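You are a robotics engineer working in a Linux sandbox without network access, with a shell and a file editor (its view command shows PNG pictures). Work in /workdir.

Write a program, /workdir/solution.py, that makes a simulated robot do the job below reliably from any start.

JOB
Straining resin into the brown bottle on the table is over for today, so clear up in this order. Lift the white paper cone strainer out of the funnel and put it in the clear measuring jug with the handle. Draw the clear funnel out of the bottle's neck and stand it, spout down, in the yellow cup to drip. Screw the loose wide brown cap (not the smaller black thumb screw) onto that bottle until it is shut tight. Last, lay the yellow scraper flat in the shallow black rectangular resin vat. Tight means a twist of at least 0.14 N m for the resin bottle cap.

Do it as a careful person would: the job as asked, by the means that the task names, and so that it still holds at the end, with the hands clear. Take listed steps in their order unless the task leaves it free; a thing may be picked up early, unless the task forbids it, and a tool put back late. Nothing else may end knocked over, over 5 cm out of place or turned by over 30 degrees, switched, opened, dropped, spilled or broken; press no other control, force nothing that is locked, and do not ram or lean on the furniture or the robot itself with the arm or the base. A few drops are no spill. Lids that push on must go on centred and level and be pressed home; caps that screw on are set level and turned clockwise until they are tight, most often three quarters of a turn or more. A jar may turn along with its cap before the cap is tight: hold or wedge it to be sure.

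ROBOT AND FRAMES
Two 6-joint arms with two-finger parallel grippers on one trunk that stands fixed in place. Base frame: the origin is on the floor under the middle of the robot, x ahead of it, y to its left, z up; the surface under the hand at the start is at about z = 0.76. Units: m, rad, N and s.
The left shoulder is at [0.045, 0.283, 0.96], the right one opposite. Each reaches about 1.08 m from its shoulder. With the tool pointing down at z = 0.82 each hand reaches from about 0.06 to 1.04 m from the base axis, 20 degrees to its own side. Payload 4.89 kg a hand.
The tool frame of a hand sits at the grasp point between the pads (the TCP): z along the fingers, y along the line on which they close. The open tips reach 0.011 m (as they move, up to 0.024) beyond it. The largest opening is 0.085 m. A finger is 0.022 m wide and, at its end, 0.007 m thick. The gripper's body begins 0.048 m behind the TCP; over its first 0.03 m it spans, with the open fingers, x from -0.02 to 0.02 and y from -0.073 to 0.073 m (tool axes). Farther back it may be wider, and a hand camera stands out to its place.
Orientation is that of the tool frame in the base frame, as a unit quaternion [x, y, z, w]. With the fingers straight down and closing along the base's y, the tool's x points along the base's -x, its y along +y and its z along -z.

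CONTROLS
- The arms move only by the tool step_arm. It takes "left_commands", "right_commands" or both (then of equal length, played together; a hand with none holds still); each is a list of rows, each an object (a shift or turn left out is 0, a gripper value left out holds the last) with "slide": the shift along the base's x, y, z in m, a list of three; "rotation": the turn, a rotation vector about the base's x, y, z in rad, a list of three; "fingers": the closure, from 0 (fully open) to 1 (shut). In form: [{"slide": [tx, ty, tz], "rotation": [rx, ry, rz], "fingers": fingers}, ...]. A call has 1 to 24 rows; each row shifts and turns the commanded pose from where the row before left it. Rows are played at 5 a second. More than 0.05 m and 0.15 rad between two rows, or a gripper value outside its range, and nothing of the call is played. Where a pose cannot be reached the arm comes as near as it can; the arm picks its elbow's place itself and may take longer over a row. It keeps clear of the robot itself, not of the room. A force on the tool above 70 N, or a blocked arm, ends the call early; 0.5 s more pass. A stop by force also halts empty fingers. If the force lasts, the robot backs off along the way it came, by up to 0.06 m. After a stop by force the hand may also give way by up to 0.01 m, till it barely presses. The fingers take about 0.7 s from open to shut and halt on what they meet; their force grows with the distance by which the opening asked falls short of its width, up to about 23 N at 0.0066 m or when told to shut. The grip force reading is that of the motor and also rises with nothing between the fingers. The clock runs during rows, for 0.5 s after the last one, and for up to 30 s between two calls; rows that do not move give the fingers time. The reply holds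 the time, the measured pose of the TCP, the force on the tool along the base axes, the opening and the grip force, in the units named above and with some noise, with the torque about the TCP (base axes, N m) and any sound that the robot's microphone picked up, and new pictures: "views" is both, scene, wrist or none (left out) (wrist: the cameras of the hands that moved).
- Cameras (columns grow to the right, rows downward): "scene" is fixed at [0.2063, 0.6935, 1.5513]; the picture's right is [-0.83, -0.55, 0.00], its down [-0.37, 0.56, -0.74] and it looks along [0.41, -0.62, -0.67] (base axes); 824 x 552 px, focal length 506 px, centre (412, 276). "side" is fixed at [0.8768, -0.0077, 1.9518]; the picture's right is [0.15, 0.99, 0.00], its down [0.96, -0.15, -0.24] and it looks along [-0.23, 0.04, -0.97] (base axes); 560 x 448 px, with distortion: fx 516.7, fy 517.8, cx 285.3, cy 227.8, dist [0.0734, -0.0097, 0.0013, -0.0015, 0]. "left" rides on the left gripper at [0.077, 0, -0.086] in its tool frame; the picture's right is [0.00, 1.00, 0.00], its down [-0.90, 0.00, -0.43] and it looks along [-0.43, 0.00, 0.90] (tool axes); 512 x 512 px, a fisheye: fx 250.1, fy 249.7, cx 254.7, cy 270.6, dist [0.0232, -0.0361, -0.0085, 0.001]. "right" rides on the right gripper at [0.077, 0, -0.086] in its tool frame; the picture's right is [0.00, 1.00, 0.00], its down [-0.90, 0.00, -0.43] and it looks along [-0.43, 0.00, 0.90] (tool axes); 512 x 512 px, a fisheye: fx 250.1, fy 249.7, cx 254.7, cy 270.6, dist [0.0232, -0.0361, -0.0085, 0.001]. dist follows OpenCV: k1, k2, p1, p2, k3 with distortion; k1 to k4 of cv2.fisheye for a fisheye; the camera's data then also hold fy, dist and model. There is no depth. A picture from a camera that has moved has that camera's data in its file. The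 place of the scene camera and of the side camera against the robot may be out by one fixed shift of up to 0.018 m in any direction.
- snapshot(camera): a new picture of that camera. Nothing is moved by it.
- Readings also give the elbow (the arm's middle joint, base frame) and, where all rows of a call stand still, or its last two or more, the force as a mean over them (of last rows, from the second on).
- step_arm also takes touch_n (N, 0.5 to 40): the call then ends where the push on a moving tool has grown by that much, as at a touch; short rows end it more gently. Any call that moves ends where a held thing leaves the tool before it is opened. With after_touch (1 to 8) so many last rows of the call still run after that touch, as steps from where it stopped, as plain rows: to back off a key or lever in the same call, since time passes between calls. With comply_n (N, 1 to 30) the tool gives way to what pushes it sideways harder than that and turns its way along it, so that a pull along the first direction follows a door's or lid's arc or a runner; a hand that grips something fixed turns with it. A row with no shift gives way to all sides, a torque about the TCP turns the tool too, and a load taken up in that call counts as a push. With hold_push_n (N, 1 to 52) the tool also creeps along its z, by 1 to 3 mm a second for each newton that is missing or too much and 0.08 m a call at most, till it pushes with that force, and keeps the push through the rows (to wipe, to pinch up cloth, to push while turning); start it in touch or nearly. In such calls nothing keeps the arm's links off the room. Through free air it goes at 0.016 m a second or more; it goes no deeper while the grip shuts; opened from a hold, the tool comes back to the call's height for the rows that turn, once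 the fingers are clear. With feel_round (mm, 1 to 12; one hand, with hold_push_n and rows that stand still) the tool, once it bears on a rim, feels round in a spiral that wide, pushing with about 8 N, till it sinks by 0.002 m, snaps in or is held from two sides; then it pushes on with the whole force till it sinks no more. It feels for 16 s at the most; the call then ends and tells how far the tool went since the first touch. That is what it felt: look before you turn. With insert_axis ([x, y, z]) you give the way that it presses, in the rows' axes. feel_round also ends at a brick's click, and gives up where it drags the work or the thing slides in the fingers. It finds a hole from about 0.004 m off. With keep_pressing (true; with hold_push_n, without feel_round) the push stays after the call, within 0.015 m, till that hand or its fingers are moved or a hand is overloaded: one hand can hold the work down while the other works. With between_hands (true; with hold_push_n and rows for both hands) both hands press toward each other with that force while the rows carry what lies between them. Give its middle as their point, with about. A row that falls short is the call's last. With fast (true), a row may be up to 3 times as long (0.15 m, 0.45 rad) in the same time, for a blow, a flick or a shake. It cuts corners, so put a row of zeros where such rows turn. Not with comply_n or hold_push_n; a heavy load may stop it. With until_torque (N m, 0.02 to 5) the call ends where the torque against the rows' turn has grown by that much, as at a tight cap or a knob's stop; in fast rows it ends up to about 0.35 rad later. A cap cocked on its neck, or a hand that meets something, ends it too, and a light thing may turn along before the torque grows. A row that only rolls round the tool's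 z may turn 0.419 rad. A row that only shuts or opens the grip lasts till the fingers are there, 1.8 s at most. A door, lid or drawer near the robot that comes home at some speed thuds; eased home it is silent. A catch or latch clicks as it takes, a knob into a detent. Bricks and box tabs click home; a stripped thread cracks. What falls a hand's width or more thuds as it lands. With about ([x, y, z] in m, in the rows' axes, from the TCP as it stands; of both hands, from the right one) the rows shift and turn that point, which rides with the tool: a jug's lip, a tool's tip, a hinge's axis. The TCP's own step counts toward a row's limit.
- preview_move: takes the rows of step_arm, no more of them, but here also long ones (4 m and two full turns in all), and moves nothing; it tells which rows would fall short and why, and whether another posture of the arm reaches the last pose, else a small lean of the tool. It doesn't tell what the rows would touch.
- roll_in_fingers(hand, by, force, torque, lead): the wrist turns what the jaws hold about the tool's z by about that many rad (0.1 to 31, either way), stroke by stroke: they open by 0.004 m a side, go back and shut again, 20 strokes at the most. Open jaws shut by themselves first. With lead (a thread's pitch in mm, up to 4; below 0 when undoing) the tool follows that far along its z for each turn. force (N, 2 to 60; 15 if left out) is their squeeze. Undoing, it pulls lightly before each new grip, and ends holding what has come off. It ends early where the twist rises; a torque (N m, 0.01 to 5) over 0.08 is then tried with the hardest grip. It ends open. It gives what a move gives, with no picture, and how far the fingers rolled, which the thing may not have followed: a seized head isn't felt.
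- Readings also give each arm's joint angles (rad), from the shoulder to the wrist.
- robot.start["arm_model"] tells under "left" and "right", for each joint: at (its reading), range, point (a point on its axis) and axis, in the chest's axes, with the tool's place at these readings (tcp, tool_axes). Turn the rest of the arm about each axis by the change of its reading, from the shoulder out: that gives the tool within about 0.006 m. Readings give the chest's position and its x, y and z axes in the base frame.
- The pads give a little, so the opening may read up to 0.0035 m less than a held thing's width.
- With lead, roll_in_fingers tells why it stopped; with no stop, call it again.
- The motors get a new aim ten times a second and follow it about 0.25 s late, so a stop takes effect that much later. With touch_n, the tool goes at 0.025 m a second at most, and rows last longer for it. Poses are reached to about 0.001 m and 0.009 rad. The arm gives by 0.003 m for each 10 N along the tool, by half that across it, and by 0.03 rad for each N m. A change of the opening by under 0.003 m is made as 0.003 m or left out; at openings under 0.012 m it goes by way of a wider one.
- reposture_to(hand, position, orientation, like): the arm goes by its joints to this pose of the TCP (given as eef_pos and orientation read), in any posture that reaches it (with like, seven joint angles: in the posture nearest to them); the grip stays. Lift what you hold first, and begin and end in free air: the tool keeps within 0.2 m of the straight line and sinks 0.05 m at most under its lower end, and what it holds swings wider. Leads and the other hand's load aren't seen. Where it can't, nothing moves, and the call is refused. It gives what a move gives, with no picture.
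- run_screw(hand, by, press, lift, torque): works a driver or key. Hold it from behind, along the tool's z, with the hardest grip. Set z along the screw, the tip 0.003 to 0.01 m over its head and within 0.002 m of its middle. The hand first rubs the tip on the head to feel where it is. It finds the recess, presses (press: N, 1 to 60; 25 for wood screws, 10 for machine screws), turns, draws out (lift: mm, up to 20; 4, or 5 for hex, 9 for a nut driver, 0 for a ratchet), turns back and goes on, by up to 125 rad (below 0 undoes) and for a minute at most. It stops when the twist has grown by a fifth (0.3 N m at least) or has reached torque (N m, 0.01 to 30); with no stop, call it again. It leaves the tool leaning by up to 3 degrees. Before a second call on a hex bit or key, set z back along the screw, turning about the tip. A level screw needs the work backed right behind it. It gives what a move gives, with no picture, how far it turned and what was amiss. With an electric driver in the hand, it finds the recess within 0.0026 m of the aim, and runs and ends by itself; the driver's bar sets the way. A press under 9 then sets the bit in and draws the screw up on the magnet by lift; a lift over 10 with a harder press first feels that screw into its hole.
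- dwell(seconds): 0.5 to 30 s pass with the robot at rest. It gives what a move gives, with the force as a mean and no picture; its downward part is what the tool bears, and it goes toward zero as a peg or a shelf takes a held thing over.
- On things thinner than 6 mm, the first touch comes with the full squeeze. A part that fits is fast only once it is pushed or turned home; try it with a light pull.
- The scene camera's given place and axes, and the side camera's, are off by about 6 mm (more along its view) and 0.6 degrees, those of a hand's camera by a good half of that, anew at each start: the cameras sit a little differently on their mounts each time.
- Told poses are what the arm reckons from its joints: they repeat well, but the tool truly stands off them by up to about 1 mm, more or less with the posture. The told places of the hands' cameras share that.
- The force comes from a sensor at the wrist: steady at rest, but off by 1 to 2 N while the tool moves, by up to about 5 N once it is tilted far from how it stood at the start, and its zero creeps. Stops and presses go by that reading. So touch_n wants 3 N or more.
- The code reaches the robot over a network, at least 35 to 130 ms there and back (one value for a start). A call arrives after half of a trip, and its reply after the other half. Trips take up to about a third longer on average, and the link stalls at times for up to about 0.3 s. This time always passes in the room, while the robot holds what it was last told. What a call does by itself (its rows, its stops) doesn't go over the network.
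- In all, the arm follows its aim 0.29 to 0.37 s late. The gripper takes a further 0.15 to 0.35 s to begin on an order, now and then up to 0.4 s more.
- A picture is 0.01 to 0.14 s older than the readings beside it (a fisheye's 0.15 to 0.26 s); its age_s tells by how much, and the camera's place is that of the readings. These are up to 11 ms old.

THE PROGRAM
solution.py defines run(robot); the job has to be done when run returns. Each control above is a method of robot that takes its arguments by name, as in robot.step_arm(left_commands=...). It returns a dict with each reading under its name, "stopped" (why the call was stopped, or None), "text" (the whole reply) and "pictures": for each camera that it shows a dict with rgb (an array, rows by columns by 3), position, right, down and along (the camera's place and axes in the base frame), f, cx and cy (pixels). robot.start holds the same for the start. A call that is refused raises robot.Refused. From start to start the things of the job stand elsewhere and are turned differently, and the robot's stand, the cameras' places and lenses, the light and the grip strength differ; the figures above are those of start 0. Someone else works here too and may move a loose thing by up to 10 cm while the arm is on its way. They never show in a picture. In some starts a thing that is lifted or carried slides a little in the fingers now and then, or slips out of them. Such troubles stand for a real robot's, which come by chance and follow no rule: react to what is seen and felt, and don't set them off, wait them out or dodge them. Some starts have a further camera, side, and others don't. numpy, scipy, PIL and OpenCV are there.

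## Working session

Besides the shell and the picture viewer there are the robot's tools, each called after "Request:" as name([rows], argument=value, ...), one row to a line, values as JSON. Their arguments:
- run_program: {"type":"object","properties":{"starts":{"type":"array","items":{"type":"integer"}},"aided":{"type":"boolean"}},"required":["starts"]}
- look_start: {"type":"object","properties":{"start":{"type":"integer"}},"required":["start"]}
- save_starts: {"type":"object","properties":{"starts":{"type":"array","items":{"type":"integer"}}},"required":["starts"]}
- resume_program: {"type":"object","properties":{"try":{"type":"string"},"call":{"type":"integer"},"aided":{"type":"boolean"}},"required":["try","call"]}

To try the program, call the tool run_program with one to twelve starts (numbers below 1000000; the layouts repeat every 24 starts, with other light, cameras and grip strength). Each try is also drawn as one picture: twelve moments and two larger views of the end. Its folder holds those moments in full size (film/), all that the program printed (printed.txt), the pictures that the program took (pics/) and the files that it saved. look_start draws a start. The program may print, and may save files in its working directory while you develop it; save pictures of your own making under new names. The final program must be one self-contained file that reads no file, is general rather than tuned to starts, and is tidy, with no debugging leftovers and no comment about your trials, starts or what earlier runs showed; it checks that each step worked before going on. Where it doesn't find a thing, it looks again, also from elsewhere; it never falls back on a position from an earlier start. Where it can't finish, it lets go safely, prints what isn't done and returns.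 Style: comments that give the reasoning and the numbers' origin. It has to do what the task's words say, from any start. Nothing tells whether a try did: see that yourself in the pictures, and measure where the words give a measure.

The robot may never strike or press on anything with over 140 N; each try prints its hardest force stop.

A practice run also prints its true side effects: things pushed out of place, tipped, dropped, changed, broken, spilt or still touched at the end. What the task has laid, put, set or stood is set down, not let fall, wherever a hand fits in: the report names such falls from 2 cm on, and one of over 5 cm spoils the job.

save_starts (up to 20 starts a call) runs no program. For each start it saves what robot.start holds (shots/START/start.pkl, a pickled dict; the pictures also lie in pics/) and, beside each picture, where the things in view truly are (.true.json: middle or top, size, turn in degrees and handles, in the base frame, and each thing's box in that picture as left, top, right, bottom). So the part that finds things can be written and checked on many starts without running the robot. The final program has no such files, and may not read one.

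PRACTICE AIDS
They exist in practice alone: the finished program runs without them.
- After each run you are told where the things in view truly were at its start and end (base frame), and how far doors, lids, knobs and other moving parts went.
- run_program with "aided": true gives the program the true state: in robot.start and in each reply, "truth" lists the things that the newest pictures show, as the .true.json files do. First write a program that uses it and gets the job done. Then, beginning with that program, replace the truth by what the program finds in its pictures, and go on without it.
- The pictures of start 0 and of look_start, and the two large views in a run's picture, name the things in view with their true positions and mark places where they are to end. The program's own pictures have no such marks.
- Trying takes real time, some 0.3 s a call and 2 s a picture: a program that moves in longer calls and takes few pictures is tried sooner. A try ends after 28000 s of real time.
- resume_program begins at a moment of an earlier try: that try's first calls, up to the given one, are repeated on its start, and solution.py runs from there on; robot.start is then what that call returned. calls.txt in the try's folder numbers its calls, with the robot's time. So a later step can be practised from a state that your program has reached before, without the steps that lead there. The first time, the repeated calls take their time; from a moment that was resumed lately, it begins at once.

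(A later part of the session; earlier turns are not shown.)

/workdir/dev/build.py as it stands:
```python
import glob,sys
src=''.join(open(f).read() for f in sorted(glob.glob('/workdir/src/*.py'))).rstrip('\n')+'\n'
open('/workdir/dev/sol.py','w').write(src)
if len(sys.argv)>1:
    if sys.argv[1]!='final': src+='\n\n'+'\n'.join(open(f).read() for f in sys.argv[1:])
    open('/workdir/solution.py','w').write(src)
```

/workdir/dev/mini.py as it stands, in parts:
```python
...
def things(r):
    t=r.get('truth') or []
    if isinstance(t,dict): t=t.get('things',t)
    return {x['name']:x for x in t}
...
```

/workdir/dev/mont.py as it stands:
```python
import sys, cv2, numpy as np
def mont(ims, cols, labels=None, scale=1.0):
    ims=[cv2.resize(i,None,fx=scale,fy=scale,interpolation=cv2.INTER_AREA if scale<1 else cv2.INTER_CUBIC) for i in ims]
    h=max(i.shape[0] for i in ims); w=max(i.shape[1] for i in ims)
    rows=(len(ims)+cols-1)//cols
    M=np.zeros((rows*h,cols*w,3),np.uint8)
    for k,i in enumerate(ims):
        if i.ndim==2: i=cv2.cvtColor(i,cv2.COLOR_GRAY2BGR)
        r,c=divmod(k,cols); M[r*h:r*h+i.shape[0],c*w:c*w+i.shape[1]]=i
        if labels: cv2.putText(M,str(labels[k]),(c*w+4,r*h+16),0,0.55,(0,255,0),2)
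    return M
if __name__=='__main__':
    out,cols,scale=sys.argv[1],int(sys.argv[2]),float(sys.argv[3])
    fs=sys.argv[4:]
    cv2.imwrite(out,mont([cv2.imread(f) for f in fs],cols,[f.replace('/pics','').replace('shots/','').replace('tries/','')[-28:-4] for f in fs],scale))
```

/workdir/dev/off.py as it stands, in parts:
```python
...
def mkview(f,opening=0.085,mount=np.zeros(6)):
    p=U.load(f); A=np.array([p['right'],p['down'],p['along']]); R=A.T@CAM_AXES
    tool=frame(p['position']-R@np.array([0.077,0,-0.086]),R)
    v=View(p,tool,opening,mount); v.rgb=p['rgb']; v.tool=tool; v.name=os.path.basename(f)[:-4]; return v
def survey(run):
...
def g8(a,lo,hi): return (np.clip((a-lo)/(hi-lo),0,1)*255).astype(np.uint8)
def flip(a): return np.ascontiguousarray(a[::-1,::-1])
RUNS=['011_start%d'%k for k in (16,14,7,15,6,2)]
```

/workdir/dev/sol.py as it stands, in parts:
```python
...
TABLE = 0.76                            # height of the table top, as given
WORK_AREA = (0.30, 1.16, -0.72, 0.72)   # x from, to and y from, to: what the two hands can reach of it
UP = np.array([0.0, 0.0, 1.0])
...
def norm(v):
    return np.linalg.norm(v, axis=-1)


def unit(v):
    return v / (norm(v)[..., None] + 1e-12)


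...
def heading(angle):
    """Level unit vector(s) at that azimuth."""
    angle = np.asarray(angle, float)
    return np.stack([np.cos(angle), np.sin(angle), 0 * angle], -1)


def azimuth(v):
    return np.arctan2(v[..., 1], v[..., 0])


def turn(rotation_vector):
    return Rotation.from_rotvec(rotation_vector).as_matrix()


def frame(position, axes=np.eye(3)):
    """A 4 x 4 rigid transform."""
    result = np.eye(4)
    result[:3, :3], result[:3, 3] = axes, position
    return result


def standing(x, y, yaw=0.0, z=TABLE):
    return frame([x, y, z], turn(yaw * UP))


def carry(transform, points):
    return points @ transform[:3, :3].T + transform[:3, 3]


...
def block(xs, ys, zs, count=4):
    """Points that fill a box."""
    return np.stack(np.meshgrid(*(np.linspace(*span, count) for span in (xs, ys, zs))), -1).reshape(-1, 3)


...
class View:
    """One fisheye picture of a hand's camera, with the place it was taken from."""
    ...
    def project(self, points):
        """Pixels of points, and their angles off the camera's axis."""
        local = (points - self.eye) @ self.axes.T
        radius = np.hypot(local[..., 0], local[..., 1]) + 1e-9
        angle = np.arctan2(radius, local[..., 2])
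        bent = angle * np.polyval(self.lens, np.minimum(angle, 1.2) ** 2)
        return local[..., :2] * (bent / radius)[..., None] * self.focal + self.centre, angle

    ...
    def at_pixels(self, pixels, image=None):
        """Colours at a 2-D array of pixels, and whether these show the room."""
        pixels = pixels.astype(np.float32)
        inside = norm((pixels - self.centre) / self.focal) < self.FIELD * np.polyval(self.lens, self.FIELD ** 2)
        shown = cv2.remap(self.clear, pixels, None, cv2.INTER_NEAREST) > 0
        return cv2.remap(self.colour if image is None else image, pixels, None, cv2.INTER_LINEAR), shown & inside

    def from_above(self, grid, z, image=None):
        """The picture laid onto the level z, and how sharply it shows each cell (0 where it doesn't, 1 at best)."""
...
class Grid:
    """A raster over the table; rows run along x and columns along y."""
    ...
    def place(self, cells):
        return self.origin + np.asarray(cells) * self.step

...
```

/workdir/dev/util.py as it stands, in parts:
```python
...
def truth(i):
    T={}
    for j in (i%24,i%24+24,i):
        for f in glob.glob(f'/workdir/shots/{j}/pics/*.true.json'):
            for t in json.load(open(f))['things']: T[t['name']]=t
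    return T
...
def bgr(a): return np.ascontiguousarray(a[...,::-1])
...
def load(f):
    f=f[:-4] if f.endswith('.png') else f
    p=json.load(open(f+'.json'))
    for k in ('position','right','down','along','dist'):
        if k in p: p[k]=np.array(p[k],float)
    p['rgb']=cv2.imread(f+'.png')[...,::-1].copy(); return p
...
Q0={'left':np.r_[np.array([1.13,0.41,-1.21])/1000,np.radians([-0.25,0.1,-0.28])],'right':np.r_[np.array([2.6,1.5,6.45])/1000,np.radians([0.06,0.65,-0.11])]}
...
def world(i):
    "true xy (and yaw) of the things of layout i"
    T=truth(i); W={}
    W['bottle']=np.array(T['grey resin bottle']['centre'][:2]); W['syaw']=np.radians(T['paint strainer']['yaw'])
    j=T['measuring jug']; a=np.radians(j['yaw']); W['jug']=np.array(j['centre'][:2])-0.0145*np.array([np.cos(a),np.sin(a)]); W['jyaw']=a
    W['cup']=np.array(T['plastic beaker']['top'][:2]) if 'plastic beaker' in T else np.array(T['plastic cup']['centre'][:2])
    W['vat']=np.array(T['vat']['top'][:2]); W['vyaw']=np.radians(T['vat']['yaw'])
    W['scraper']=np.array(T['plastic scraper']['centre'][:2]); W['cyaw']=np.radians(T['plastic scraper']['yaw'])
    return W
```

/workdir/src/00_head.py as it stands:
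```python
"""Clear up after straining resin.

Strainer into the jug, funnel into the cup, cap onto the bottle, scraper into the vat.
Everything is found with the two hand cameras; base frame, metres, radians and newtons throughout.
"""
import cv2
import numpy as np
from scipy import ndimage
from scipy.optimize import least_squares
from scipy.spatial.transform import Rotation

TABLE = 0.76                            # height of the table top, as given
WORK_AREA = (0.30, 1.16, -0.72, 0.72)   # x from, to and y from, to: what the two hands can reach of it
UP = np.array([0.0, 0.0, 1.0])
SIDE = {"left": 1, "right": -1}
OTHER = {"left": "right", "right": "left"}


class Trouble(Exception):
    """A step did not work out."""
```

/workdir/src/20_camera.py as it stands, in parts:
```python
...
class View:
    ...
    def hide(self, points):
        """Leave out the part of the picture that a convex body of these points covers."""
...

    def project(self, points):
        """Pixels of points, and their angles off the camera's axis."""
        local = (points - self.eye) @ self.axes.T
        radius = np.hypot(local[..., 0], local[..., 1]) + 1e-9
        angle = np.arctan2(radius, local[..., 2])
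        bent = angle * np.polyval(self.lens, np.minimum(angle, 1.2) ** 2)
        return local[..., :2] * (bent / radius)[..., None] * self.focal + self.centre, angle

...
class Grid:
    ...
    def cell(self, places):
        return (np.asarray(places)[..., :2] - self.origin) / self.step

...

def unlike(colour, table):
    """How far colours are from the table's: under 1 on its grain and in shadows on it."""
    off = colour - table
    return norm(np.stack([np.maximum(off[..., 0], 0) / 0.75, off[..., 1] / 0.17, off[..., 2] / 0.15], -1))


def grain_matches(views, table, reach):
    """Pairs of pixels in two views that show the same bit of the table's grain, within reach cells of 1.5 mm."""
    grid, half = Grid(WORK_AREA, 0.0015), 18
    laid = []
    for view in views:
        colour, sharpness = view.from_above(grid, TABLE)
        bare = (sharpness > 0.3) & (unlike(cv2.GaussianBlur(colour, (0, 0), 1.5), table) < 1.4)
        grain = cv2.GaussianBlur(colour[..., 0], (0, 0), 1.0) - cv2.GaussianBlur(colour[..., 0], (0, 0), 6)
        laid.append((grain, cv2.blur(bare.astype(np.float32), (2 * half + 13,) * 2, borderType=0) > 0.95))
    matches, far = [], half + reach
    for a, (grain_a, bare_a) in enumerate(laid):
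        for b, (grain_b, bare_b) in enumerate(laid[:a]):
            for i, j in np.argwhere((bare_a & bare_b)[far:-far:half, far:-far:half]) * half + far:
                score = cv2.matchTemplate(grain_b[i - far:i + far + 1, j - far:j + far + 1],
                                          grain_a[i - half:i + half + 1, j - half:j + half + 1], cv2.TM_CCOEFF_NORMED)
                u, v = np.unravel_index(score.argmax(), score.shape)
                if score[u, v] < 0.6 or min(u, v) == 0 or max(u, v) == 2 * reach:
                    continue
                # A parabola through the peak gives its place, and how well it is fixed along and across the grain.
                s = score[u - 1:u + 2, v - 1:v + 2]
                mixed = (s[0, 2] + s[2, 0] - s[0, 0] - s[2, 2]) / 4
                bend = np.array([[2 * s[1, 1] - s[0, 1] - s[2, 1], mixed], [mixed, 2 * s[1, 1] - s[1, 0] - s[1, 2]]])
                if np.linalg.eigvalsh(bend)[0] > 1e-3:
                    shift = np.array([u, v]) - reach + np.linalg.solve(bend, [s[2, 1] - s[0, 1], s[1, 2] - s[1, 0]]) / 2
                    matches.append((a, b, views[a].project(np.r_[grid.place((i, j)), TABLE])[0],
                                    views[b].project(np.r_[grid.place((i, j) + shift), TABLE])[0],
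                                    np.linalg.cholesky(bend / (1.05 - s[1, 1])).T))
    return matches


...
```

View /workdir/out/m1.png

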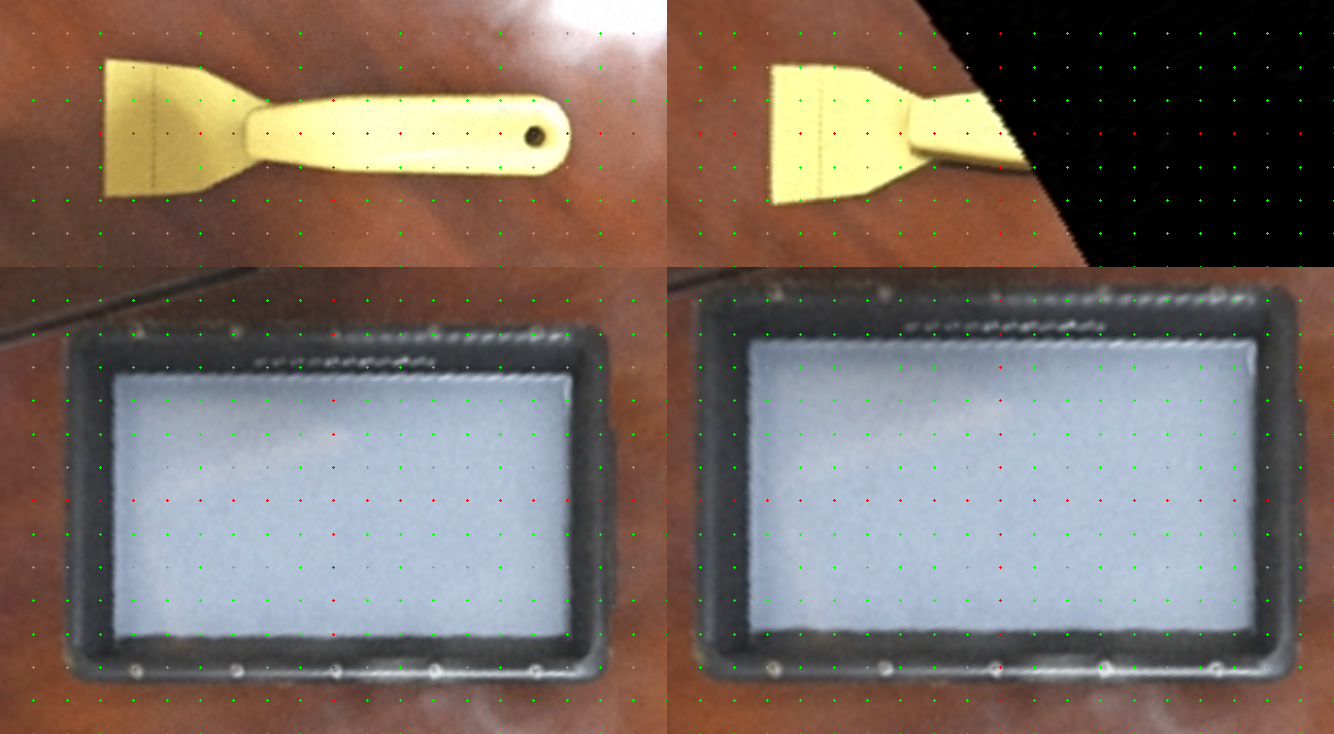

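```bash
cd /workdir; cat > src/30_shapes.py <<'EOF'
# ---------------------------------------------------------------------------------------------
# The things, and how they are found
# ---------------------------------------------------------------------------------------------

AROUND = np.linspace(0, 2 * np.pi, 60, endpoint=False)


def circle(radius, z):
    return radius * heading(AROUND) + z * UP


def polygon(corners, step=0.005):
    """Points about a step apart along a closed line through the corners."""
    corners = np.array(corners, float)
    return np.concatenate([a + (b - a) * (np.arange(n)[:, None] + 0.5) / n
                           for a, b in zip(corners, np.roll(corners, -1, 0)) for n in [int(norm(b - a) / step) + 1]])


def rectangle(x, y, z):
    return polygon([(x, y, z), (-x, y, z), (-x, -y, z), (x, -y, z)], 0.007)


def strainer_rim(angle):
    """The strainer's wavy rim, from its tip; the two ears lie at angles 0 and pi, where it dips."""
    angle = np.asarray(angle, float)
    radius = 0.0771 + 0.0031 * np.cos(2 * angle)
    height = 0.1151 - 0.0105 * np.cos(2 * angle) - 0.0013 * np.cos(4 * angle)
    return radius[..., None] * heading(angle) + height[..., None] * UP


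class Wall:
    """A band between two closed counter-clockwise curves. Each curve shows as an edge "all" round, on the
    side "near" to the eye, on the "far" side, or not at all; a round band shows its two flanks too."""

    def __init__(self, lower, upper, lower_shows, upper_shows, flanks=True):
        self.lower, self.upper, self.shows, self.flanks = lower, upper, (lower_shows, upper_shows), flanks
        self.along = unit(np.roll(upper, -1, 0) - np.roll(upper, 1, 0))
        self.outward = np.cross(self.along, upper - lower)

    def edges(self, eye):
        """Points on the edges that an eye sees, with the edges' directions."""
        facing = ((eye - self.upper) * self.outward).sum(1)
        seen = {"all": np.isfinite(facing), "near": facing > 0, "far": facing < 0, None: np.isnan(facing)}
        parts = [(curve[seen[shows]], self.along[seen[shows]])
                 for curve, shows in zip((self.lower, self.upper), self.shows)]
        for i in np.flatnonzero(facing * np.roll(facing, -1) < 0) if self.flanks else []:
            j = (i + 1) % len(facing)
            share = facing[i] / (facing[i] - facing[j])
            low, high = (curve[i] + share * (curve[j] - curve[i]) for curve in (self.lower, self.upper))
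            steps = np.linspace(0.08, 0.92, int(norm(high - low) / 0.006) + 2)[:, None]
            parts.append((low + steps * (high - low), np.tile(unit(high - low), (len(steps), 1))))
        return parts


class Shape:
    """A thing's walls in its own frame (origin at its lowest middle point, z up), and how it looks.

    mark: a level curve that is sought from above. colour, spread: of what lies inside that curve, in the
    channels of View.colour. period: the yaw after which it looks the same (0 if it is round).
    """

    def __init__(self, walls, mark, colour, spread, period=0.0):
        self.walls, self.mark, self.period = walls, mark, period
        self.colour, self.spread = np.array(colour, np.float32), np.array(spread, np.float32)
        self.points = np.concatenate([np.r_[wall.lower, wall.upper] for wall in walls])

    def edges(self, eye):
        parts = [part for wall in self.walls for part in wall.edges(eye)]
        return np.concatenate([part[0] for part in parts]), np.concatenate([part[1] for part in parts])

    def likeness(self, colour):
        return np.exp(-0.5 * (((colour - self.colour) / self.spread) ** 2).sum(-1))


def scraper_shape():
    """A thin blade 0.042 wide that runs into a handle 0.023 wide and 0.01 high; x points to the handle's end."""
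    half = [(0.0705, 0.003, 0.008), (0.0675, 0.0085, 0.008), (0.060, 0.0113, 0.008), (0.003, 0.0113, 0.008),
            (-0.022, 0.0085, 0.004), (-0.040, 0.0185, 0.002), (-0.0705, 0.021, 0.001)]
    top = polygon(half + [(x, -y, z) for x, y, z in half[::-1]], 0.004)
    return Shape([Wall(top * [1, 1, 0.2], top, "near", "far", False)], top * [1, 1, 0] + 0.005 * UP,
                 (5.3, 0.05, 0.5), (0.6, 0.14, 0.25), 2 * np.pi)


# Sizes and colours were measured from close pictures of the things.
WHITE = (5.45, 0.0, 0.0), (0.45, 0.12, 0.14)
BOTTLE_BODY = Wall(circle(0.0375, 0.003), circle(0.0375, 0.123), "near", None)
BOTTLE_NECK = Wall(circle(0.0175, 0.143), circle(0.0175, 0.168), None, "all")
SHAPES = {
    "strainer": Shape([Wall(0.55 * strainer_rim(AROUND), strainer_rim(AROUND), None, "all")],
                      circle(0.072, 0.108), *WHITE, np.pi),
    "funnel": Shape([Wall(circle(0.0175, 0.039), circle(0.0435, 0.0855), None, "all")], circle(0.0435, 0.0855), *WHITE),
    "bottle": Shape([BOTTLE_BODY, BOTTLE_NECK], circle(0.0375, 0.123), (4.2, 0.22, 0.1), (0.6, 0.14, 0.12)),
    "jug": Shape([Wall(circle(0.043, 0.002), circle(0.0585, 0.145), "all", "all")], circle(0.0585, 0.145),
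                 (4.85, 0.26, 0.14), (0.5, 0.16, 0.13)),
    "cup": Shape([Wall(circle(0.027, 0.0), circle(0.0365, 0.1), "near", "all")], circle(0.0365, 0.1),
                 (5.0, 0.19, 0.93), (0.8, 0.18, 0.4)),
    "cap": Shape([Wall(circle(0.0215, 0.0), circle(0.0212, 0.0215), "near", "all")], circle(0.0212, 0.0215),
                 (4.25, 0.25, 0.15), (0.5, 0.12, 0.11)),
    "vat": Shape([Wall(rectangle(0.081, 0.054, 0.0), rectangle(0.081, 0.054, 0.027), "near", "far", False),
                  Wall(rectangle(0.076, 0.048, 0.004), rectangle(0.076, 0.048, 0.027), "far", None, False)],
                 rectangle(0.074, 0.045, 0.012), (5.1, 0.0, -0.03), (0.6, 0.14, 0.16), np.pi),
    "scraper": scraper_shape(),
}
CONTRAST = np.array([1.0, 2.0, 2.0], np.float32)    # the table's grain is mostly in brightness, so hue counts double

# How far a fit may move a thing from where it began: three shifts, then three turns, in its own axes.
ON_LEVEL = np.array([0.05, 0.05, 1e-5, 1e-5, 1e-5, 1.0])
LOOSE = np.array([0.01, 0.01, 0.01, 0.15, 0.15, 0.15])


def moved(pose, change):
    return pose @ frame(change[:3], turn(change[3:]))


def edge_evidence(shape, pose, view, reach):
    """For each edge point of the shape in a view: where edges lie across it within reach (offsets in pixels),
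    how clear they are (0 to 1), how the point moves across with the pose, and how many pixels reach is."""
    points, directions = shape.edges(carry(np.linalg.inv(pose), view.eye))
    pixels = view.project(carry(pose, points))[0]
    along = unit(view.project(carry(pose, points + 1e-4 * directions))[0] - pixels)
    across = along[:, ::-1] * [1, -1]
    span = max(2.5, min(reach * view.focal[0] / norm(pose[:3, 3] - view.eye), 20))
    offsets = np.arange(-23, 24.0)
    lines = [view.at_pixels(pixels[:, None] + offsets[:, None] * across[:, None] + shift * along[:, None])
             for shift in (-1.3, 0, 1.3)]       # three lines side by side play down edges that run askew
    profile = sum(colour for colour, _ in lines) / 3
    shown = ndimage.minimum_filter1d(lines[1][1], 5, 1)
    step = norm((profile[:, 2:] - profile[:, :-2]) * CONTRAST)
    before, here, after = step[:, :-2], step[:, 1:-1], step[:, 2:]
    peaks = (here > before) & (here >= after) & shown[:, 2:-2] & (abs(offsets[2:-2]) <= span + 1)
    where = offsets[2:-2] + peaks * 0.5 * (after - before) / np.maximum(2 * here - before - after, 1e-6)
    clearness = peaks * here ** 2 / (here ** 2 + 0.12 ** 2)     # 0.12 is about twice the step of the grain
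    motion = np.stack([((view.project(carry(moved(pose, 1e-4 * axis), points))[0] - pixels) * across).sum(1) / 1e-4
                       for axis in np.eye(6)], 1)
    keep = shown[:, 23]
    return where[keep], clearness[keep], motion[keep], np.full(keep.sum(), span)


def fit(shape, pose, views, freedom=ON_LEVEL, reach=0.008):
    """Move the shape till its edges lie on edges in the views.

    Returns the pose, and the share of its visible edges that the views bear out.
    """
    if not shape.period:
        freedom = freedom * [1, 1, 1, 1, 1, 1e-5]
    start, total = pose, np.zeros(6)
    for share in (1.0, 0.5, 0.2):
        where, clearness, motion, span = map(np.concatenate, zip(*(edge_evidence(shape, pose, view, share * reach)
                                                                   for view in views)))
        if len(where) < 15:
            return start, 0.0
        change = np.zeros(6)
        for narrowing in (0.6, 0.5, 0.4, 0.3, 0.25, 0.2):
            # Each point leans to the edges near it, softly at first; one with no clear edge near counts little.
            width = np.maximum(span * narrowing, 0.8)[:, None]
            pull = clearness * np.exp(-0.5 * ((where - (motion @ change)[:, None]) / width) ** 2)
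            pull /= pull.sum(1, keepdims=True) + 0.3
            weights = pull.sum(1)
            change = np.linalg.solve(motion.T @ (motion * weights[:, None]) + np.diag(8 / freedom ** 2),
                                     motion.T @ (pull * where).sum(1) - 8 * total / freedom ** 2)
        pose, total = moved(pose, change), total + change
    near = abs(where - (motion @ change)[:, None]) < 1.5
    return pose, float((clearness * near).max(1).mean())


def colour_match(shape, pose, views):
    """How well the inside of the shape's mark has the shape's colour, from 0 to 1."""
    inside = carry(pose, np.stack([shape.mark[::3] * [share, share, 1] for share in (0.3, 0.7)]))
    found = [shape.likeness(colour[shown]) for view in views
             for colour, shown in [view.at_pixels(view.project(inside)[0])]]
    found = np.concatenate(found)
    return float(found.mean()) if len(found) > 8 else 0.0


def candidates(shape, views, area, base, count):
    """The likeliest poses of a shape that stands upright at height base, by its mark's edge and colour.

    Laid onto the mark's level, all views show the mark in the same place, while things at other heights blur.
    """
    grid = Grid(area, 0.002)
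    edges, likeness, weight = (np.zeros(grid.shape, kind) for kind in (np.complex64, np.float32, np.float32))
    for view in views:
        colour, sharpness = view.from_above(grid, base + shape.mark[0, 2])
        smooth = cv2.GaussianBlur(colour * CONTRAST, (0, 0), 0.8)
        # Squared as complex numbers, gradients keep their line and lose their sign.
        slope = ((cv2.Sobel(smooth, -1, 0, 1) + 1j * cv2.Sobel(smooth, -1, 1, 0)) ** 2).sum(2) / 16
        edges += sharpness * slope / (abs(slope) + 0.12 ** 2)
        likeness += sharpness * shape.likeness(colour)
        weight += sharpness
    edges, likeness = (field / (weight + 0.05) for field in (edges, likeness))
    half = int(norm(shape.mark[:, :2]).max() / grid.step) + 3
    yaws = np.arange(0, shape.period + 1e-6, np.radians(6)) if shape.period and np.ptp(norm(shape.mark)) > 1e-6 else [0]
    scores = []
    for yaw in yaws:
        curve = carry(standing(0, 0, yaw), shape.mark)[:, :2] / grid.step + half
        along = unit(np.roll(curve, -1, 0) - np.roll(curve, 1, 0))
        line = np.zeros((2 * half + 1,) * 2, np.complex64)
        np.add.at(line, tuple(curve.round().astype(int).T), -(along @ [1, 1j]) ** 2 / len(curve))
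        inside = cv2.fillPoly(np.zeros(line.shape, np.float32), [curve[:, ::-1].round().astype(np.int32)], 1)
        outline = sum(cv2.filter2D(part(edges).copy(), -1, part(line).copy(), borderType=0)
                      for part in (np.real, np.imag))
        scores.append(np.maximum(outline, 0) * cv2.filter2D(likeness, -1, inside / inside.sum(), borderType=0))
    best, turned = np.max(scores, 0), np.argmax(scores, 0)
    peaks = np.argwhere((best == ndimage.maximum_filter(best, 11)) & (best > 0.3 * best.max()) & (best > 0.01))
    peaks = sorted(map(tuple, peaks), key=lambda cell: -best[cell])[:count]
    return [standing(*grid.place(cell), yaws[turned[cell]], base) for cell in peaks]


def find(name, views, area=WORK_AREA, base=TABLE):
    """The best pose for a thing in an area and a score for it: its edges' support times its colour's match."""
    shape, best = SHAPES[name], (None, 0.0)
    for guess in candidates(shape, views, area, base, 4):
        for yaw in np.arange(4) * np.pi / 4 if name == "strainer" else [0]:
            pose, support = fit(shape, guess @ standing(0, 0, yaw, 0), views)
            score = support * colour_match(shape, pose, views)
            if score > best[1]:
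                best = pose, score
    return best


EOF
cat > /tmp/t.py <<'EOF'
exec(open('/workdir/dev/off.py').read())
for r in RUNS:
    V,table,M=survey(r); k=int(r.split('start')[1]); W=U.world(k); T=json.load(open(f'runs/{r}/truth.json'))
    W['strainer']=W['bottle']; W['cap']=np.array(T['resin bottle cap']['centre'][:2]) if 'resin bottle cap' in T else np.array([np.nan,np.nan])
    for n in ('strainer','jug','cup','cap','vat','scraper'):
        t=time.time(); base=0.917 if n=='strainer' else TABLE
        C=candidates(SHAPES[n],V,WORK_AREA,base,4); o=[]
        for g in C:
            p,s=fit(SHAPES[n],g,V); o.append((p[:2,3].round(2).tolist(),round(s,2),round(colour_match(SHAPES[n],p,V),2)))
        t=time.time(); p,s=find(n,V,base=base); y={'strainer':'syaw','vat':'vyaw','scraper':'cyaw'}.get(n)
        e=0 if not y else np.degrees((azimuth(p[:3,0])-W[y]+SHAPES[n].period/2)%SHAPES[n].period-SHAPES[n].period/2)
        print(k,n,((p[:2,3]-W[n])*1000).round(1),round(e,1),round(s,2),round(time.time()-t,1),o if len(o)>1 else o[0][1:])
EOF
python /tmp/t.py
```

```text
16 strainer [-0.2  1. ] -1.3 0.71 1.0 [([0.91, 0.03], 0.53, 0.92), ([0.93, 0.03], 0.33, 0.94), ([0.89, 0.03], 0.34, 0.89), ([0.91, 0.03], 0.41, 0.93)]
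16 jug [1.8 4.1] 0 0.4 0.5 (0.48, 0.84)
16 cup [0.5 1.3] 0 0.76 0.5 (0.88, 0.86)
16 cap [nan nan] 0 0.64 0.4 (0.81, 0.79)
16 vat [0.9 0.3] 0.4 0.58 1.6 [([0.65, -0.43], 0.72, 0.82), ([0.93, 0.19], 0.33, 0.68), ([0.97, 0.23], 0.32, 0.51), ([0.95, 0.33], 0.3, 0.69)]
16 scraper [2.  1.7] 0.4 0.84 2.2 (0.96, 0.87)
14 strainer [-1.1  0.5] -0.2 0.65 1.1 [([0.64, 0.17], 0.27, 0.91), ([0.64, 0.17], 0.59, 0.91), ([0.64, 0.17], 0.3, 0.92), ([0.85, -0.61], 0.21, 0.94)]
14 jug [0.8 1.7] 0 0.34 0.5 (0.45, 0.77)
14 cup [0.4 1.1] 0 0.53 0.5 (0.85, 0.62)
14 cap [nan nan] 0 0.46 0.5 [([0.83, -0.04], 0.64, 0.72), ([0.36, 0.5], 0.21, 0.71)]
14 vat [-0.6  0.8] -0.2 0.67 1.4 (0.81, 0.82)
14 scraper [-0.1  0.2] 0.2 0.65 2.3 (0.89, 0.74)
7 strainer [0.2 0.2] 1.1 0.7 1.2 [([0.86, -0.19], 0.62, 0.93), ([0.91, -0.58], 0.31, 0.93), ([0.78, -0.6], 0.16, 0.62), ([0.9, -0.6], 0.23, 0.96)]
7 jug [-1.   2.7] 0 0.32 0.7 [([0.66, 0.29], 0.41, 0.77), ([1.06, 0.31], 0.39, 0.41), ([1.08, 0.19], 0.33, 0.4)]
7 cup [-1.2  0.4] 0 0.63 0.5 (0.83, 0.76)
7 cap [nan nan] 0 0.68 0.5 (0.82, 0.82)
7 vat [ 1.7 -0.1] -0.3 0.63 1.7 [([0.63, -0.26], 0.75, 0.84), ([0.88, 0.24], 0.3, 0.71), ([0.72, -0.65], 0.22, 0.64), ([0.92, 0.26], 0.38, 0.53)]
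7 scraper [ 0.8 -0.5] 0.2 0.68 2.5 (0.97, 0.7)
15 strainer [0.  0.6] -1.3 0.68 1.2 [([0.76, 0.09], 0.25, 0.96), ([0.75, 0.08], 0.34, 0.95), ([0.75, 0.07], 0.41, 0.95), ([0.95, -0.6], 0.3, 0.96)]
15 jug [3.6 0.5] 0 0.27 0.5 (0.44, 0.61)
15 cup [1.4 1.5] 0 0.68 0.5 (0.81, 0.84)
15 cap [nan nan] 0 0.47 0.5 [([0.93, -0.09], 0.71, 0.66), ([0.86, 0.17], 0.32, 0.52)]
15 vat [ 2.1 -1.8] 0.2 0.52 1.6 [([0.97, -0.32], 0.64, 0.81), ([0.93, 0.19], 0.27, 0.65), ([0.97, 0.23], 0.31, 0.54)]
15 scraper [ 0.7 -0.4] 0.2 0.6 2.3 (0.94, 0.64)
6 strainer [-1.6  0.6] -0.7 0.71 1.2 [([0.89, 0.06], 0.73, 0.96), ([0.91, 0.03], 0.29, 0.93), ([0.95, -0.6], 0.31, 0.96), ([0.79, -0.62], 0.21, 0.52)]
6 jug [-0.4  1.9] 0 0.34 0.6 (0.41, 0.84)
6 cup [-1.4 -1.9] 0 0.64 0.5 (0.83, 0.77)
6 cap [nan nan] 0 0.66 0.5 [([0.93, -0.09], 0.8, 0.82), ([0.87, 0.05], 0.24, 0.7)]
6 vat [ 0.5 -0.7] 0.3 0.66 1.6 [([0.65, -0.3], 0.76, 0.87), ([0.93, 0.19], 0.28, 0.67), ([0.95, 0.32], 0.32, 0.69)]
6 scraper [ 0.1 -0.5] 0.7 0.82 2.2 (0.96, 0.85)
2 strainer [ 0.1 -0.2] 0.7 0.72 1.1 [([0.67, 0.12], 0.25, 0.97), ([0.66, 0.12], 0.29, 0.96), ([0.66, 0.13], 0.25, 0.96), ([0.85, -0.64], 0.22, 0.96)]
2 jug [1.9 2.2] 0 0.35 0.6 [([0.46, 0.26], 0.53, 0.66), ([1.01, 0.26], 0.37, 0.35)]
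2 cup [-0.6 -1. ] 0 0.62 0.5 (0.88, 0.7)
2 cap [ 0.7 -1.3] 0 0.29 0.6 [([0.83, -0.09], 0.56, 0.51), ([0.37, 0.17], 0.34, 0.59), ([1.06, -0.44], 0.39, 0.46), ([0.37, 0.23], 0.3, 0.64)]
2 vat [ 0.5 -1.2] 0.3 0.64 1.4 (0.82, 0.79)
2 scraper [ 1.1 -1. ] 0.2 0.42 2.3 [([0.73, -0.17], 0.81, 0.51), ([0.91, -0.67], 0.46, 0.55), ([0.67, -0.17], 0.57, 0.42)]
```

```bash
cd /workdir; cat >> dev/off.py <<'EOF'
def overlay(v,name,pose,size=400,pad=1.25,dots=True):
    sh=SHAPES[name] if isinstance(name,str) else name
    px=v.project(carry(pose,sh.points))[0]; c=(px.max(0)+px.min(0))/2; h=max(np.ptp(px,axis=0).max()/2*pad,12); s=size/(2*h)
    A=np.array([[s,0,size/2-s*c[0]],[0,s,size/2-s*c[1]]]); im=cv2.warpAffine(U.bgr(v.rgb),A,(size,size),flags=cv2.INTER_CUBIC)
    if dots:
        P=v.project(carry(pose,sh.edges(carry(np.linalg.inv(pose),v.eye))[0]))[0]
        for p in P@A[:,:2].T+A[:,2]: cv2.circle(im,tuple((p*8).round().astype(int)),8,(0,255,0),-1,cv2.LINE_AA,3)
    return im
M0={'left':U.Q0['left'],'right':U.Q0['right']}
def v0(run,name,opening=0.085): return mkview(f'/workdir/runs/{run}/pics/{name}.png',opening,M0[name.split('_')[1]])
EOF
cat > /tmp/t.py <<'EOF'
exec(open('/workdir/dev/off.py').read())
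W=U.world(0); ims=[]
for run,n in (('003_start0','043_left'),('004_start0','003_left'),('004_start0','012_left')):
    ims.append(overlay(v0(run,n),'jug',standing(*W['jug'])))
ims.append(overlay(v0('003_start0','018_right'),'cup',standing(*W['cup'])))
ims.append(overlay(v0('007_start0','075_right',0.066),'cap',standing(0.879,-0.089)))
ims.append(overlay(v0('007_start0','025_right'),'funnel',standing(*W['bottle'],0,0.891)))
ims.append(overlay(v0('007_start0','067_right'),'bottle',standing(*W['bottle'])))
ims.append(overlay(v0('004_start0','054_left'),'strainer',standing(*W['bottle'],W['syaw'],0.917)))
cv2.imwrite('out/m1.png',mont(ims,4))
EOF
python /tmp/t.py
```

```text
(no output)
```

View /workdir/out/m1.png

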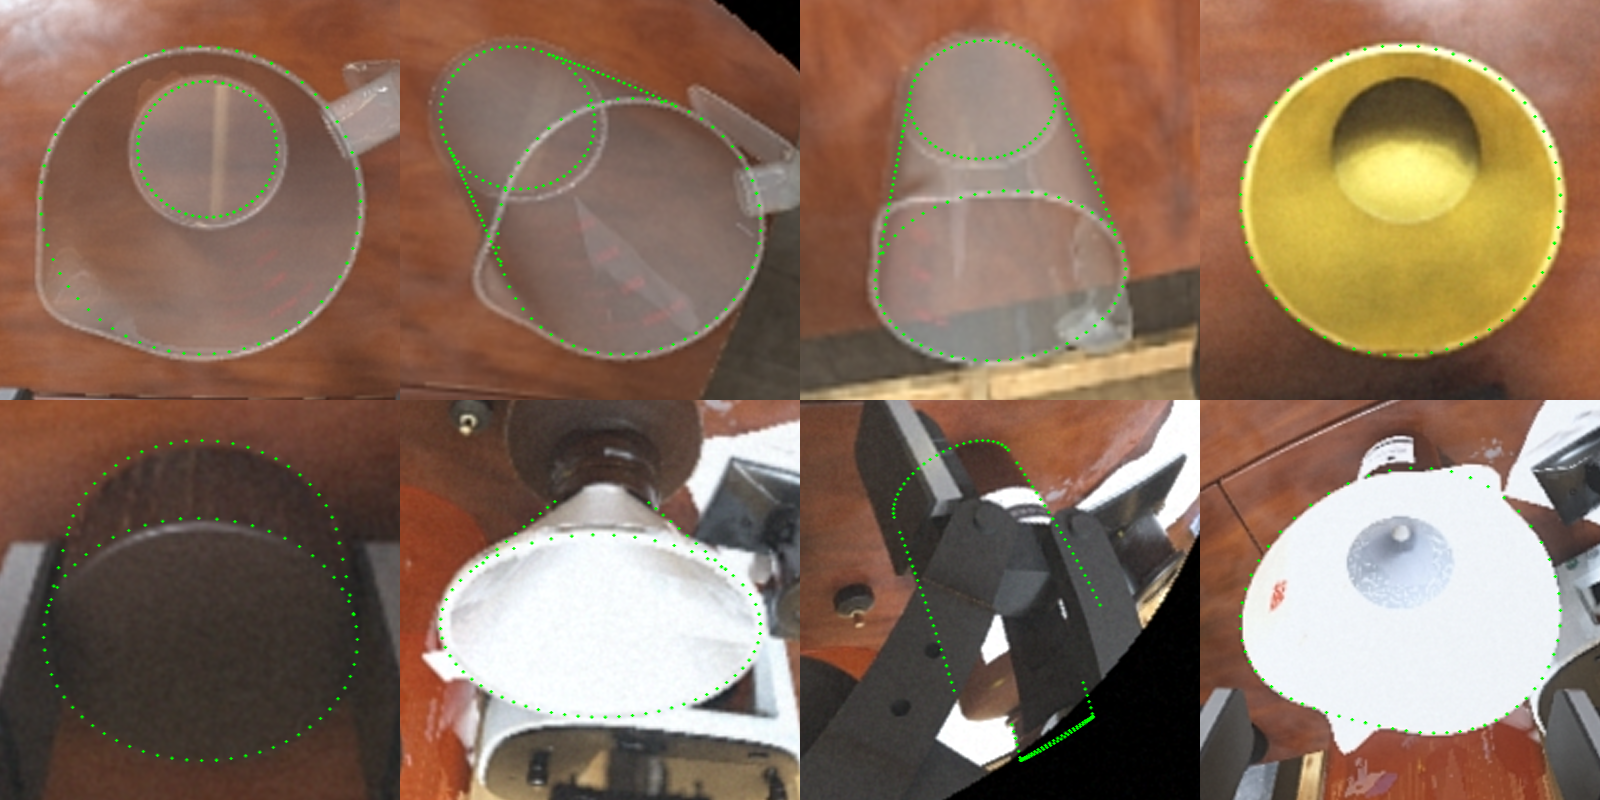

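```bash
cd /workdir; sed -i 's/Wall(circle(0.043, 0.002), circle(0.0585, 0.145), "all", "all")\], circle(0.0585, 0.145)/Wall(circle(0.0485, 0.002), circle(0.0595, 0.145), "all", "all")], circle(0.0595, 0.145)/; s/Wall(circle(0.0175, 0.039), circle(0.0435/Wall(circle(0.016, 0.039), circle(0.0435/' src/30_shapes.py
python - <<'EOF'
s=open('/workdir/src/20_camera.py').read()
s=s.replace('''    def project(self, points):''','''    def without(self, bodies):
        """A copy of this view in which these convex bodies, each given by points, are left out."""
        other = copy.copy(self)
        other.clear = self.clear.copy()
        for points in bodies:
            other.hide(points)
        return other

    def project(self, points):''')
open('/workdir/src/20_camera.py','w').write(s)
s=open('/workdir/src/00_head.py').read()
s=s.replace('import cv2','import copy\n\nimport cv2')
open('/workdir/src/00_head.py','w').write(s)
EOF
cat > src/40_room.py <<'EOF'
# ---------------------------------------------------------------------------------------------
# What else stands in the way
# ---------------------------------------------------------------------------------------------

def clutter_heights(views, table):
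    """How high things may stand on each square centimetre of the table, as (grid, heights).

    Space through which any view shows the bare table is empty. What is left over, from the table up,
    holds the things, and errs on the safe side.
    """
    grid = Grid(WORK_AREA, 0.005)
    oddness = [unlike(cv2.GaussianBlur(view.colour, (0, 0), 1.0), table).astype(np.float32) for view in views]
    heights, solid = np.zeros(grid.shape), None
    for level in np.arange(0.005, 0.26, 0.01):
        bare, covered = np.zeros(grid.shape, bool), np.zeros(grid.shape, bool)
        for view, image in zip(views, oddness):
            odd, sharpness = view.from_above(grid, TABLE + level, image)
            bare |= (sharpness > 0.02) & (odd < 0.8)
            covered |= (sharpness > 0.02) & (odd >= 0.8)
        if solid is None:
            # The floor in front of the table is no table either, but nothing stands there.
            patches = ndimage.label(ndimage.binary_opening(bare, iterations=3))[0]
            top = np.argwhere(patches == np.bincount(patches[patches > 0]).argmax())
            solid = cv2.fillConvexPoly(np.zeros(grid.shape, np.uint8), cv2.convexHull(top[:, ::-1].astype(np.int32)), 1)
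            solid = np.maximum.accumulate(ndimage.binary_erosion(solid, iterations=3), 0)
        solid &= ndimage.binary_opening(covered & ~bare)
        heights[solid] = level + 0.005
    return grid, heights


EOF
cat > /tmp/t.py <<'EOF'
exec(open('/workdir/dev/off.py').read())
ims=[]
for r in RUNS:
    V,table,M=survey(r); k=int(r.split('start')[1]); W=U.world(k)
    B=[carry(standing(*W['jug']),np.r_[circle(0.1,0.0),circle(0.11,0.15)]),carry(standing(*W['cup']),np.r_[circle(0.035,0.0),circle(0.043,0.103)]),
       carry(standing(*W['bottle']),np.r_[circle(0.043,0.0),circle(0.043,0.2)]),carry(standing(*W['bottle']),np.r_[circle(0.02,0.16),circle(0.095,0.26),circle(0.085,0.285)]),
       carry(standing(*W['vat'],W['vyaw']),block((-.095,.095),(-.06,.06),(0,.03))),carry(standing(*W['scraper'],W['cyaw']),block((-.075,.075),(-.025,.025),(0,.012)))]
    t=time.time(); g,H=clutter_heights([v.without(B) for v in V],table); print(time.time()-t)
    im=cv2.applyColorMap(g8(H,0,0.26),cv2.COLORMAP_JET); im[H==0]=30; im=cv2.resize(im,None,fx=2,fy=2,interpolation=0)
    for n,t in U.truth(k).items():
        if 'centre' in t and 'size' in t and 'foot_top_z' in t:
            a,b=t['size'][:2]; c=g.cell(carry(standing(*t['centre'][:2],np.radians(t['yaw'])),np.array([[a,b,0],[-a,b,0],[-a,-b,0],[a,-b,0]])/2))
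            col=cv2.applyColorMap(g8(np.array([[t['foot_top_z'][1]-0.76]]),0,0.26),cv2.COLORMAP_JET)[0,0].tolist()
            cv2.polylines(im,[(c[:,::-1]*2).astype(np.int32)],True,(255,255,255),3); cv2.polylines(im,[(c[:,::-1]*2).astype(np.int32)],True,col,1)
    ims.append(flip(im))
cv2.imwrite('out/m1.png',mont(ims,3,RUNS))
EOF
python /tmp/t.py
```

```text
0.641836404800415
0.6194088459014893
0.6355078220367432
0.6401865482330322
0.6338257789611816
0.6433236598968506
```

View /workdir/out/m1.png

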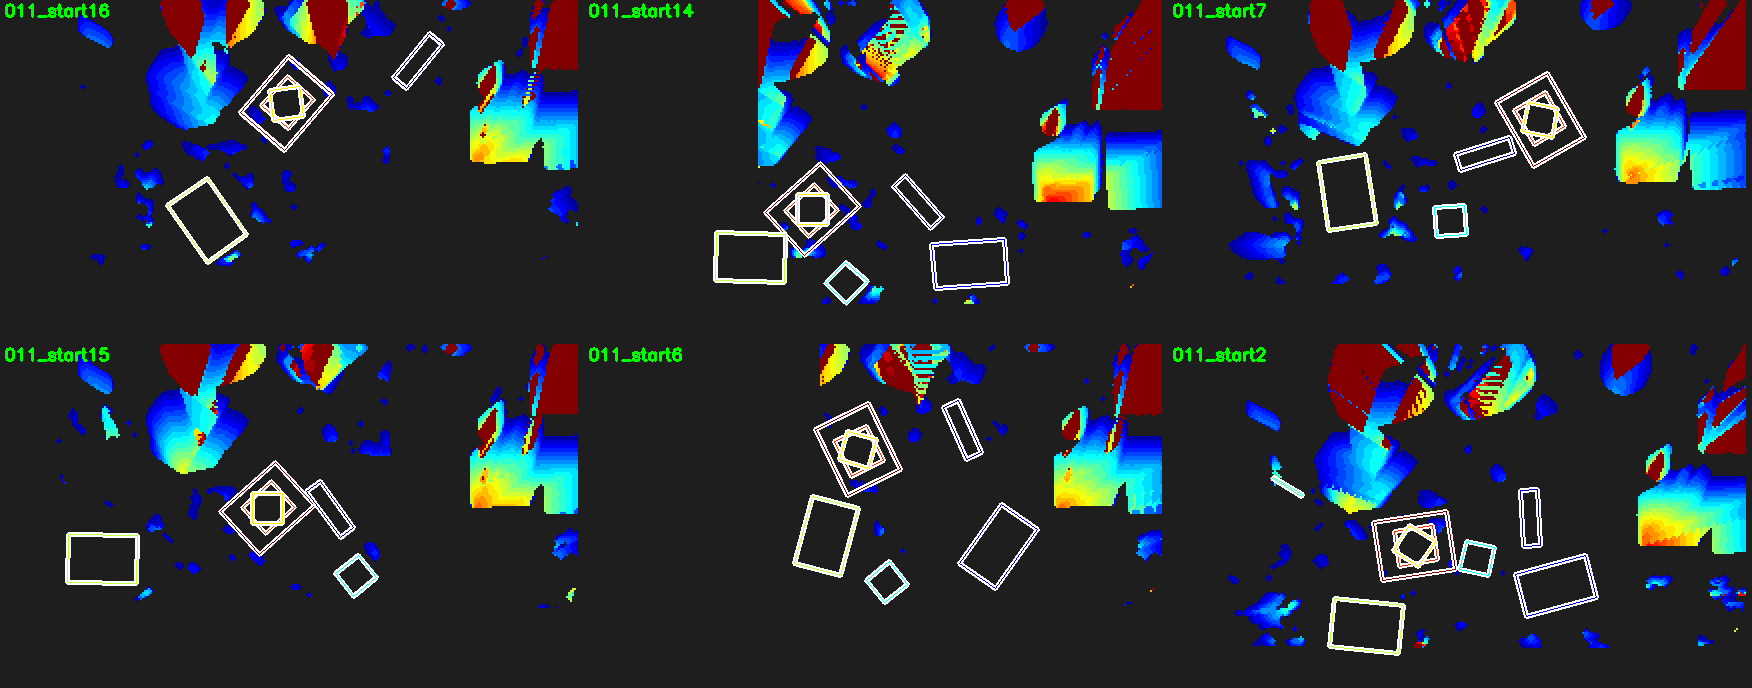

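```bash
cd /workdir; python - <<'EOF'
s=open('/workdir/src/20_camera.py').read()
a=s.index('def unlike'); b=s.index('def grain_matches')
s=s[:a]+'''def is_table(colour, table):
    """Where colours are the table's: its grain, gloss and shadows make it greyer or darker, but not another hue."""
    bright, red, yellow = np.moveaxis(cv2.GaussianBlur(colour, (0, 0), 1.2), -1, 0)
    hue_off = abs(np.arctan2(yellow, red) - np.arctan2(table[2], table[1]))
    return (abs(red / table[1] - 1.05) < 0.55) & (hue_off < 0.33) & (bright < table[0] + 0.7)


'''+s[b:]
s=s.replace("(unlike(cv2.GaussianBlur(colour, (0, 0), 1.5), table) < 1.4)","is_table(colour, table)")
open('/workdir/src/20_camera.py','w').write(s)
EOF
cat > src/40_room.py <<'EOF'
# ---------------------------------------------------------------------------------------------
# What else stands in the way
# ---------------------------------------------------------------------------------------------

def clutter_heights(views, table):
    """How high other things may stand on the table, as (grid, heights).

    Space through which any view shows the bare table is empty. What is left over, from the table up,
    holds the things, and errs on the safe side.
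    """
    grid = Grid(WORK_AREA, 0.005)
    masks = [is_table(view.colour, table).astype(np.float32) for view in views]
    heights, solid = np.zeros(grid.shape), None
    for level in np.arange(0.005, 0.26, 0.01):
        bare, covered = np.zeros(grid.shape, bool), np.zeros(grid.shape, bool)
        for view, mask in zip(views, masks):
            share, sharpness = view.from_above(grid, TABLE + level, mask)
            bare |= (sharpness > 0.02) & (share > 0.9)
            covered |= sharpness > 0.02
        if solid is None:
            # The floor round the table is not bare table either, but nothing stands there.
            top = np.argwhere(ndimage.binary_opening(bare, iterations=4))[:, ::-1].astype(np.int32)
            top = cv2.fillConvexPoly(np.zeros(grid.shape, np.uint8), cv2.convexHull(top), 1)
            solid = top = np.maximum.accumulate(ndimage.binary_erosion(top, iterations=4), 0)
        # Things may lean out a little over what is under them.
        solid = ndimage.binary_opening(covered & ~bare) & ndimage.binary_dilation(solid) & top
        heights[solid] = level + 0.005
    return grid, heights


EOF
python /tmp/t.py
```

```text
0.7077395915985107
0.7061269283294678
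0.7093017101287842
0.6936590671539307
0.6888129711151123
0.6804544925689697
```

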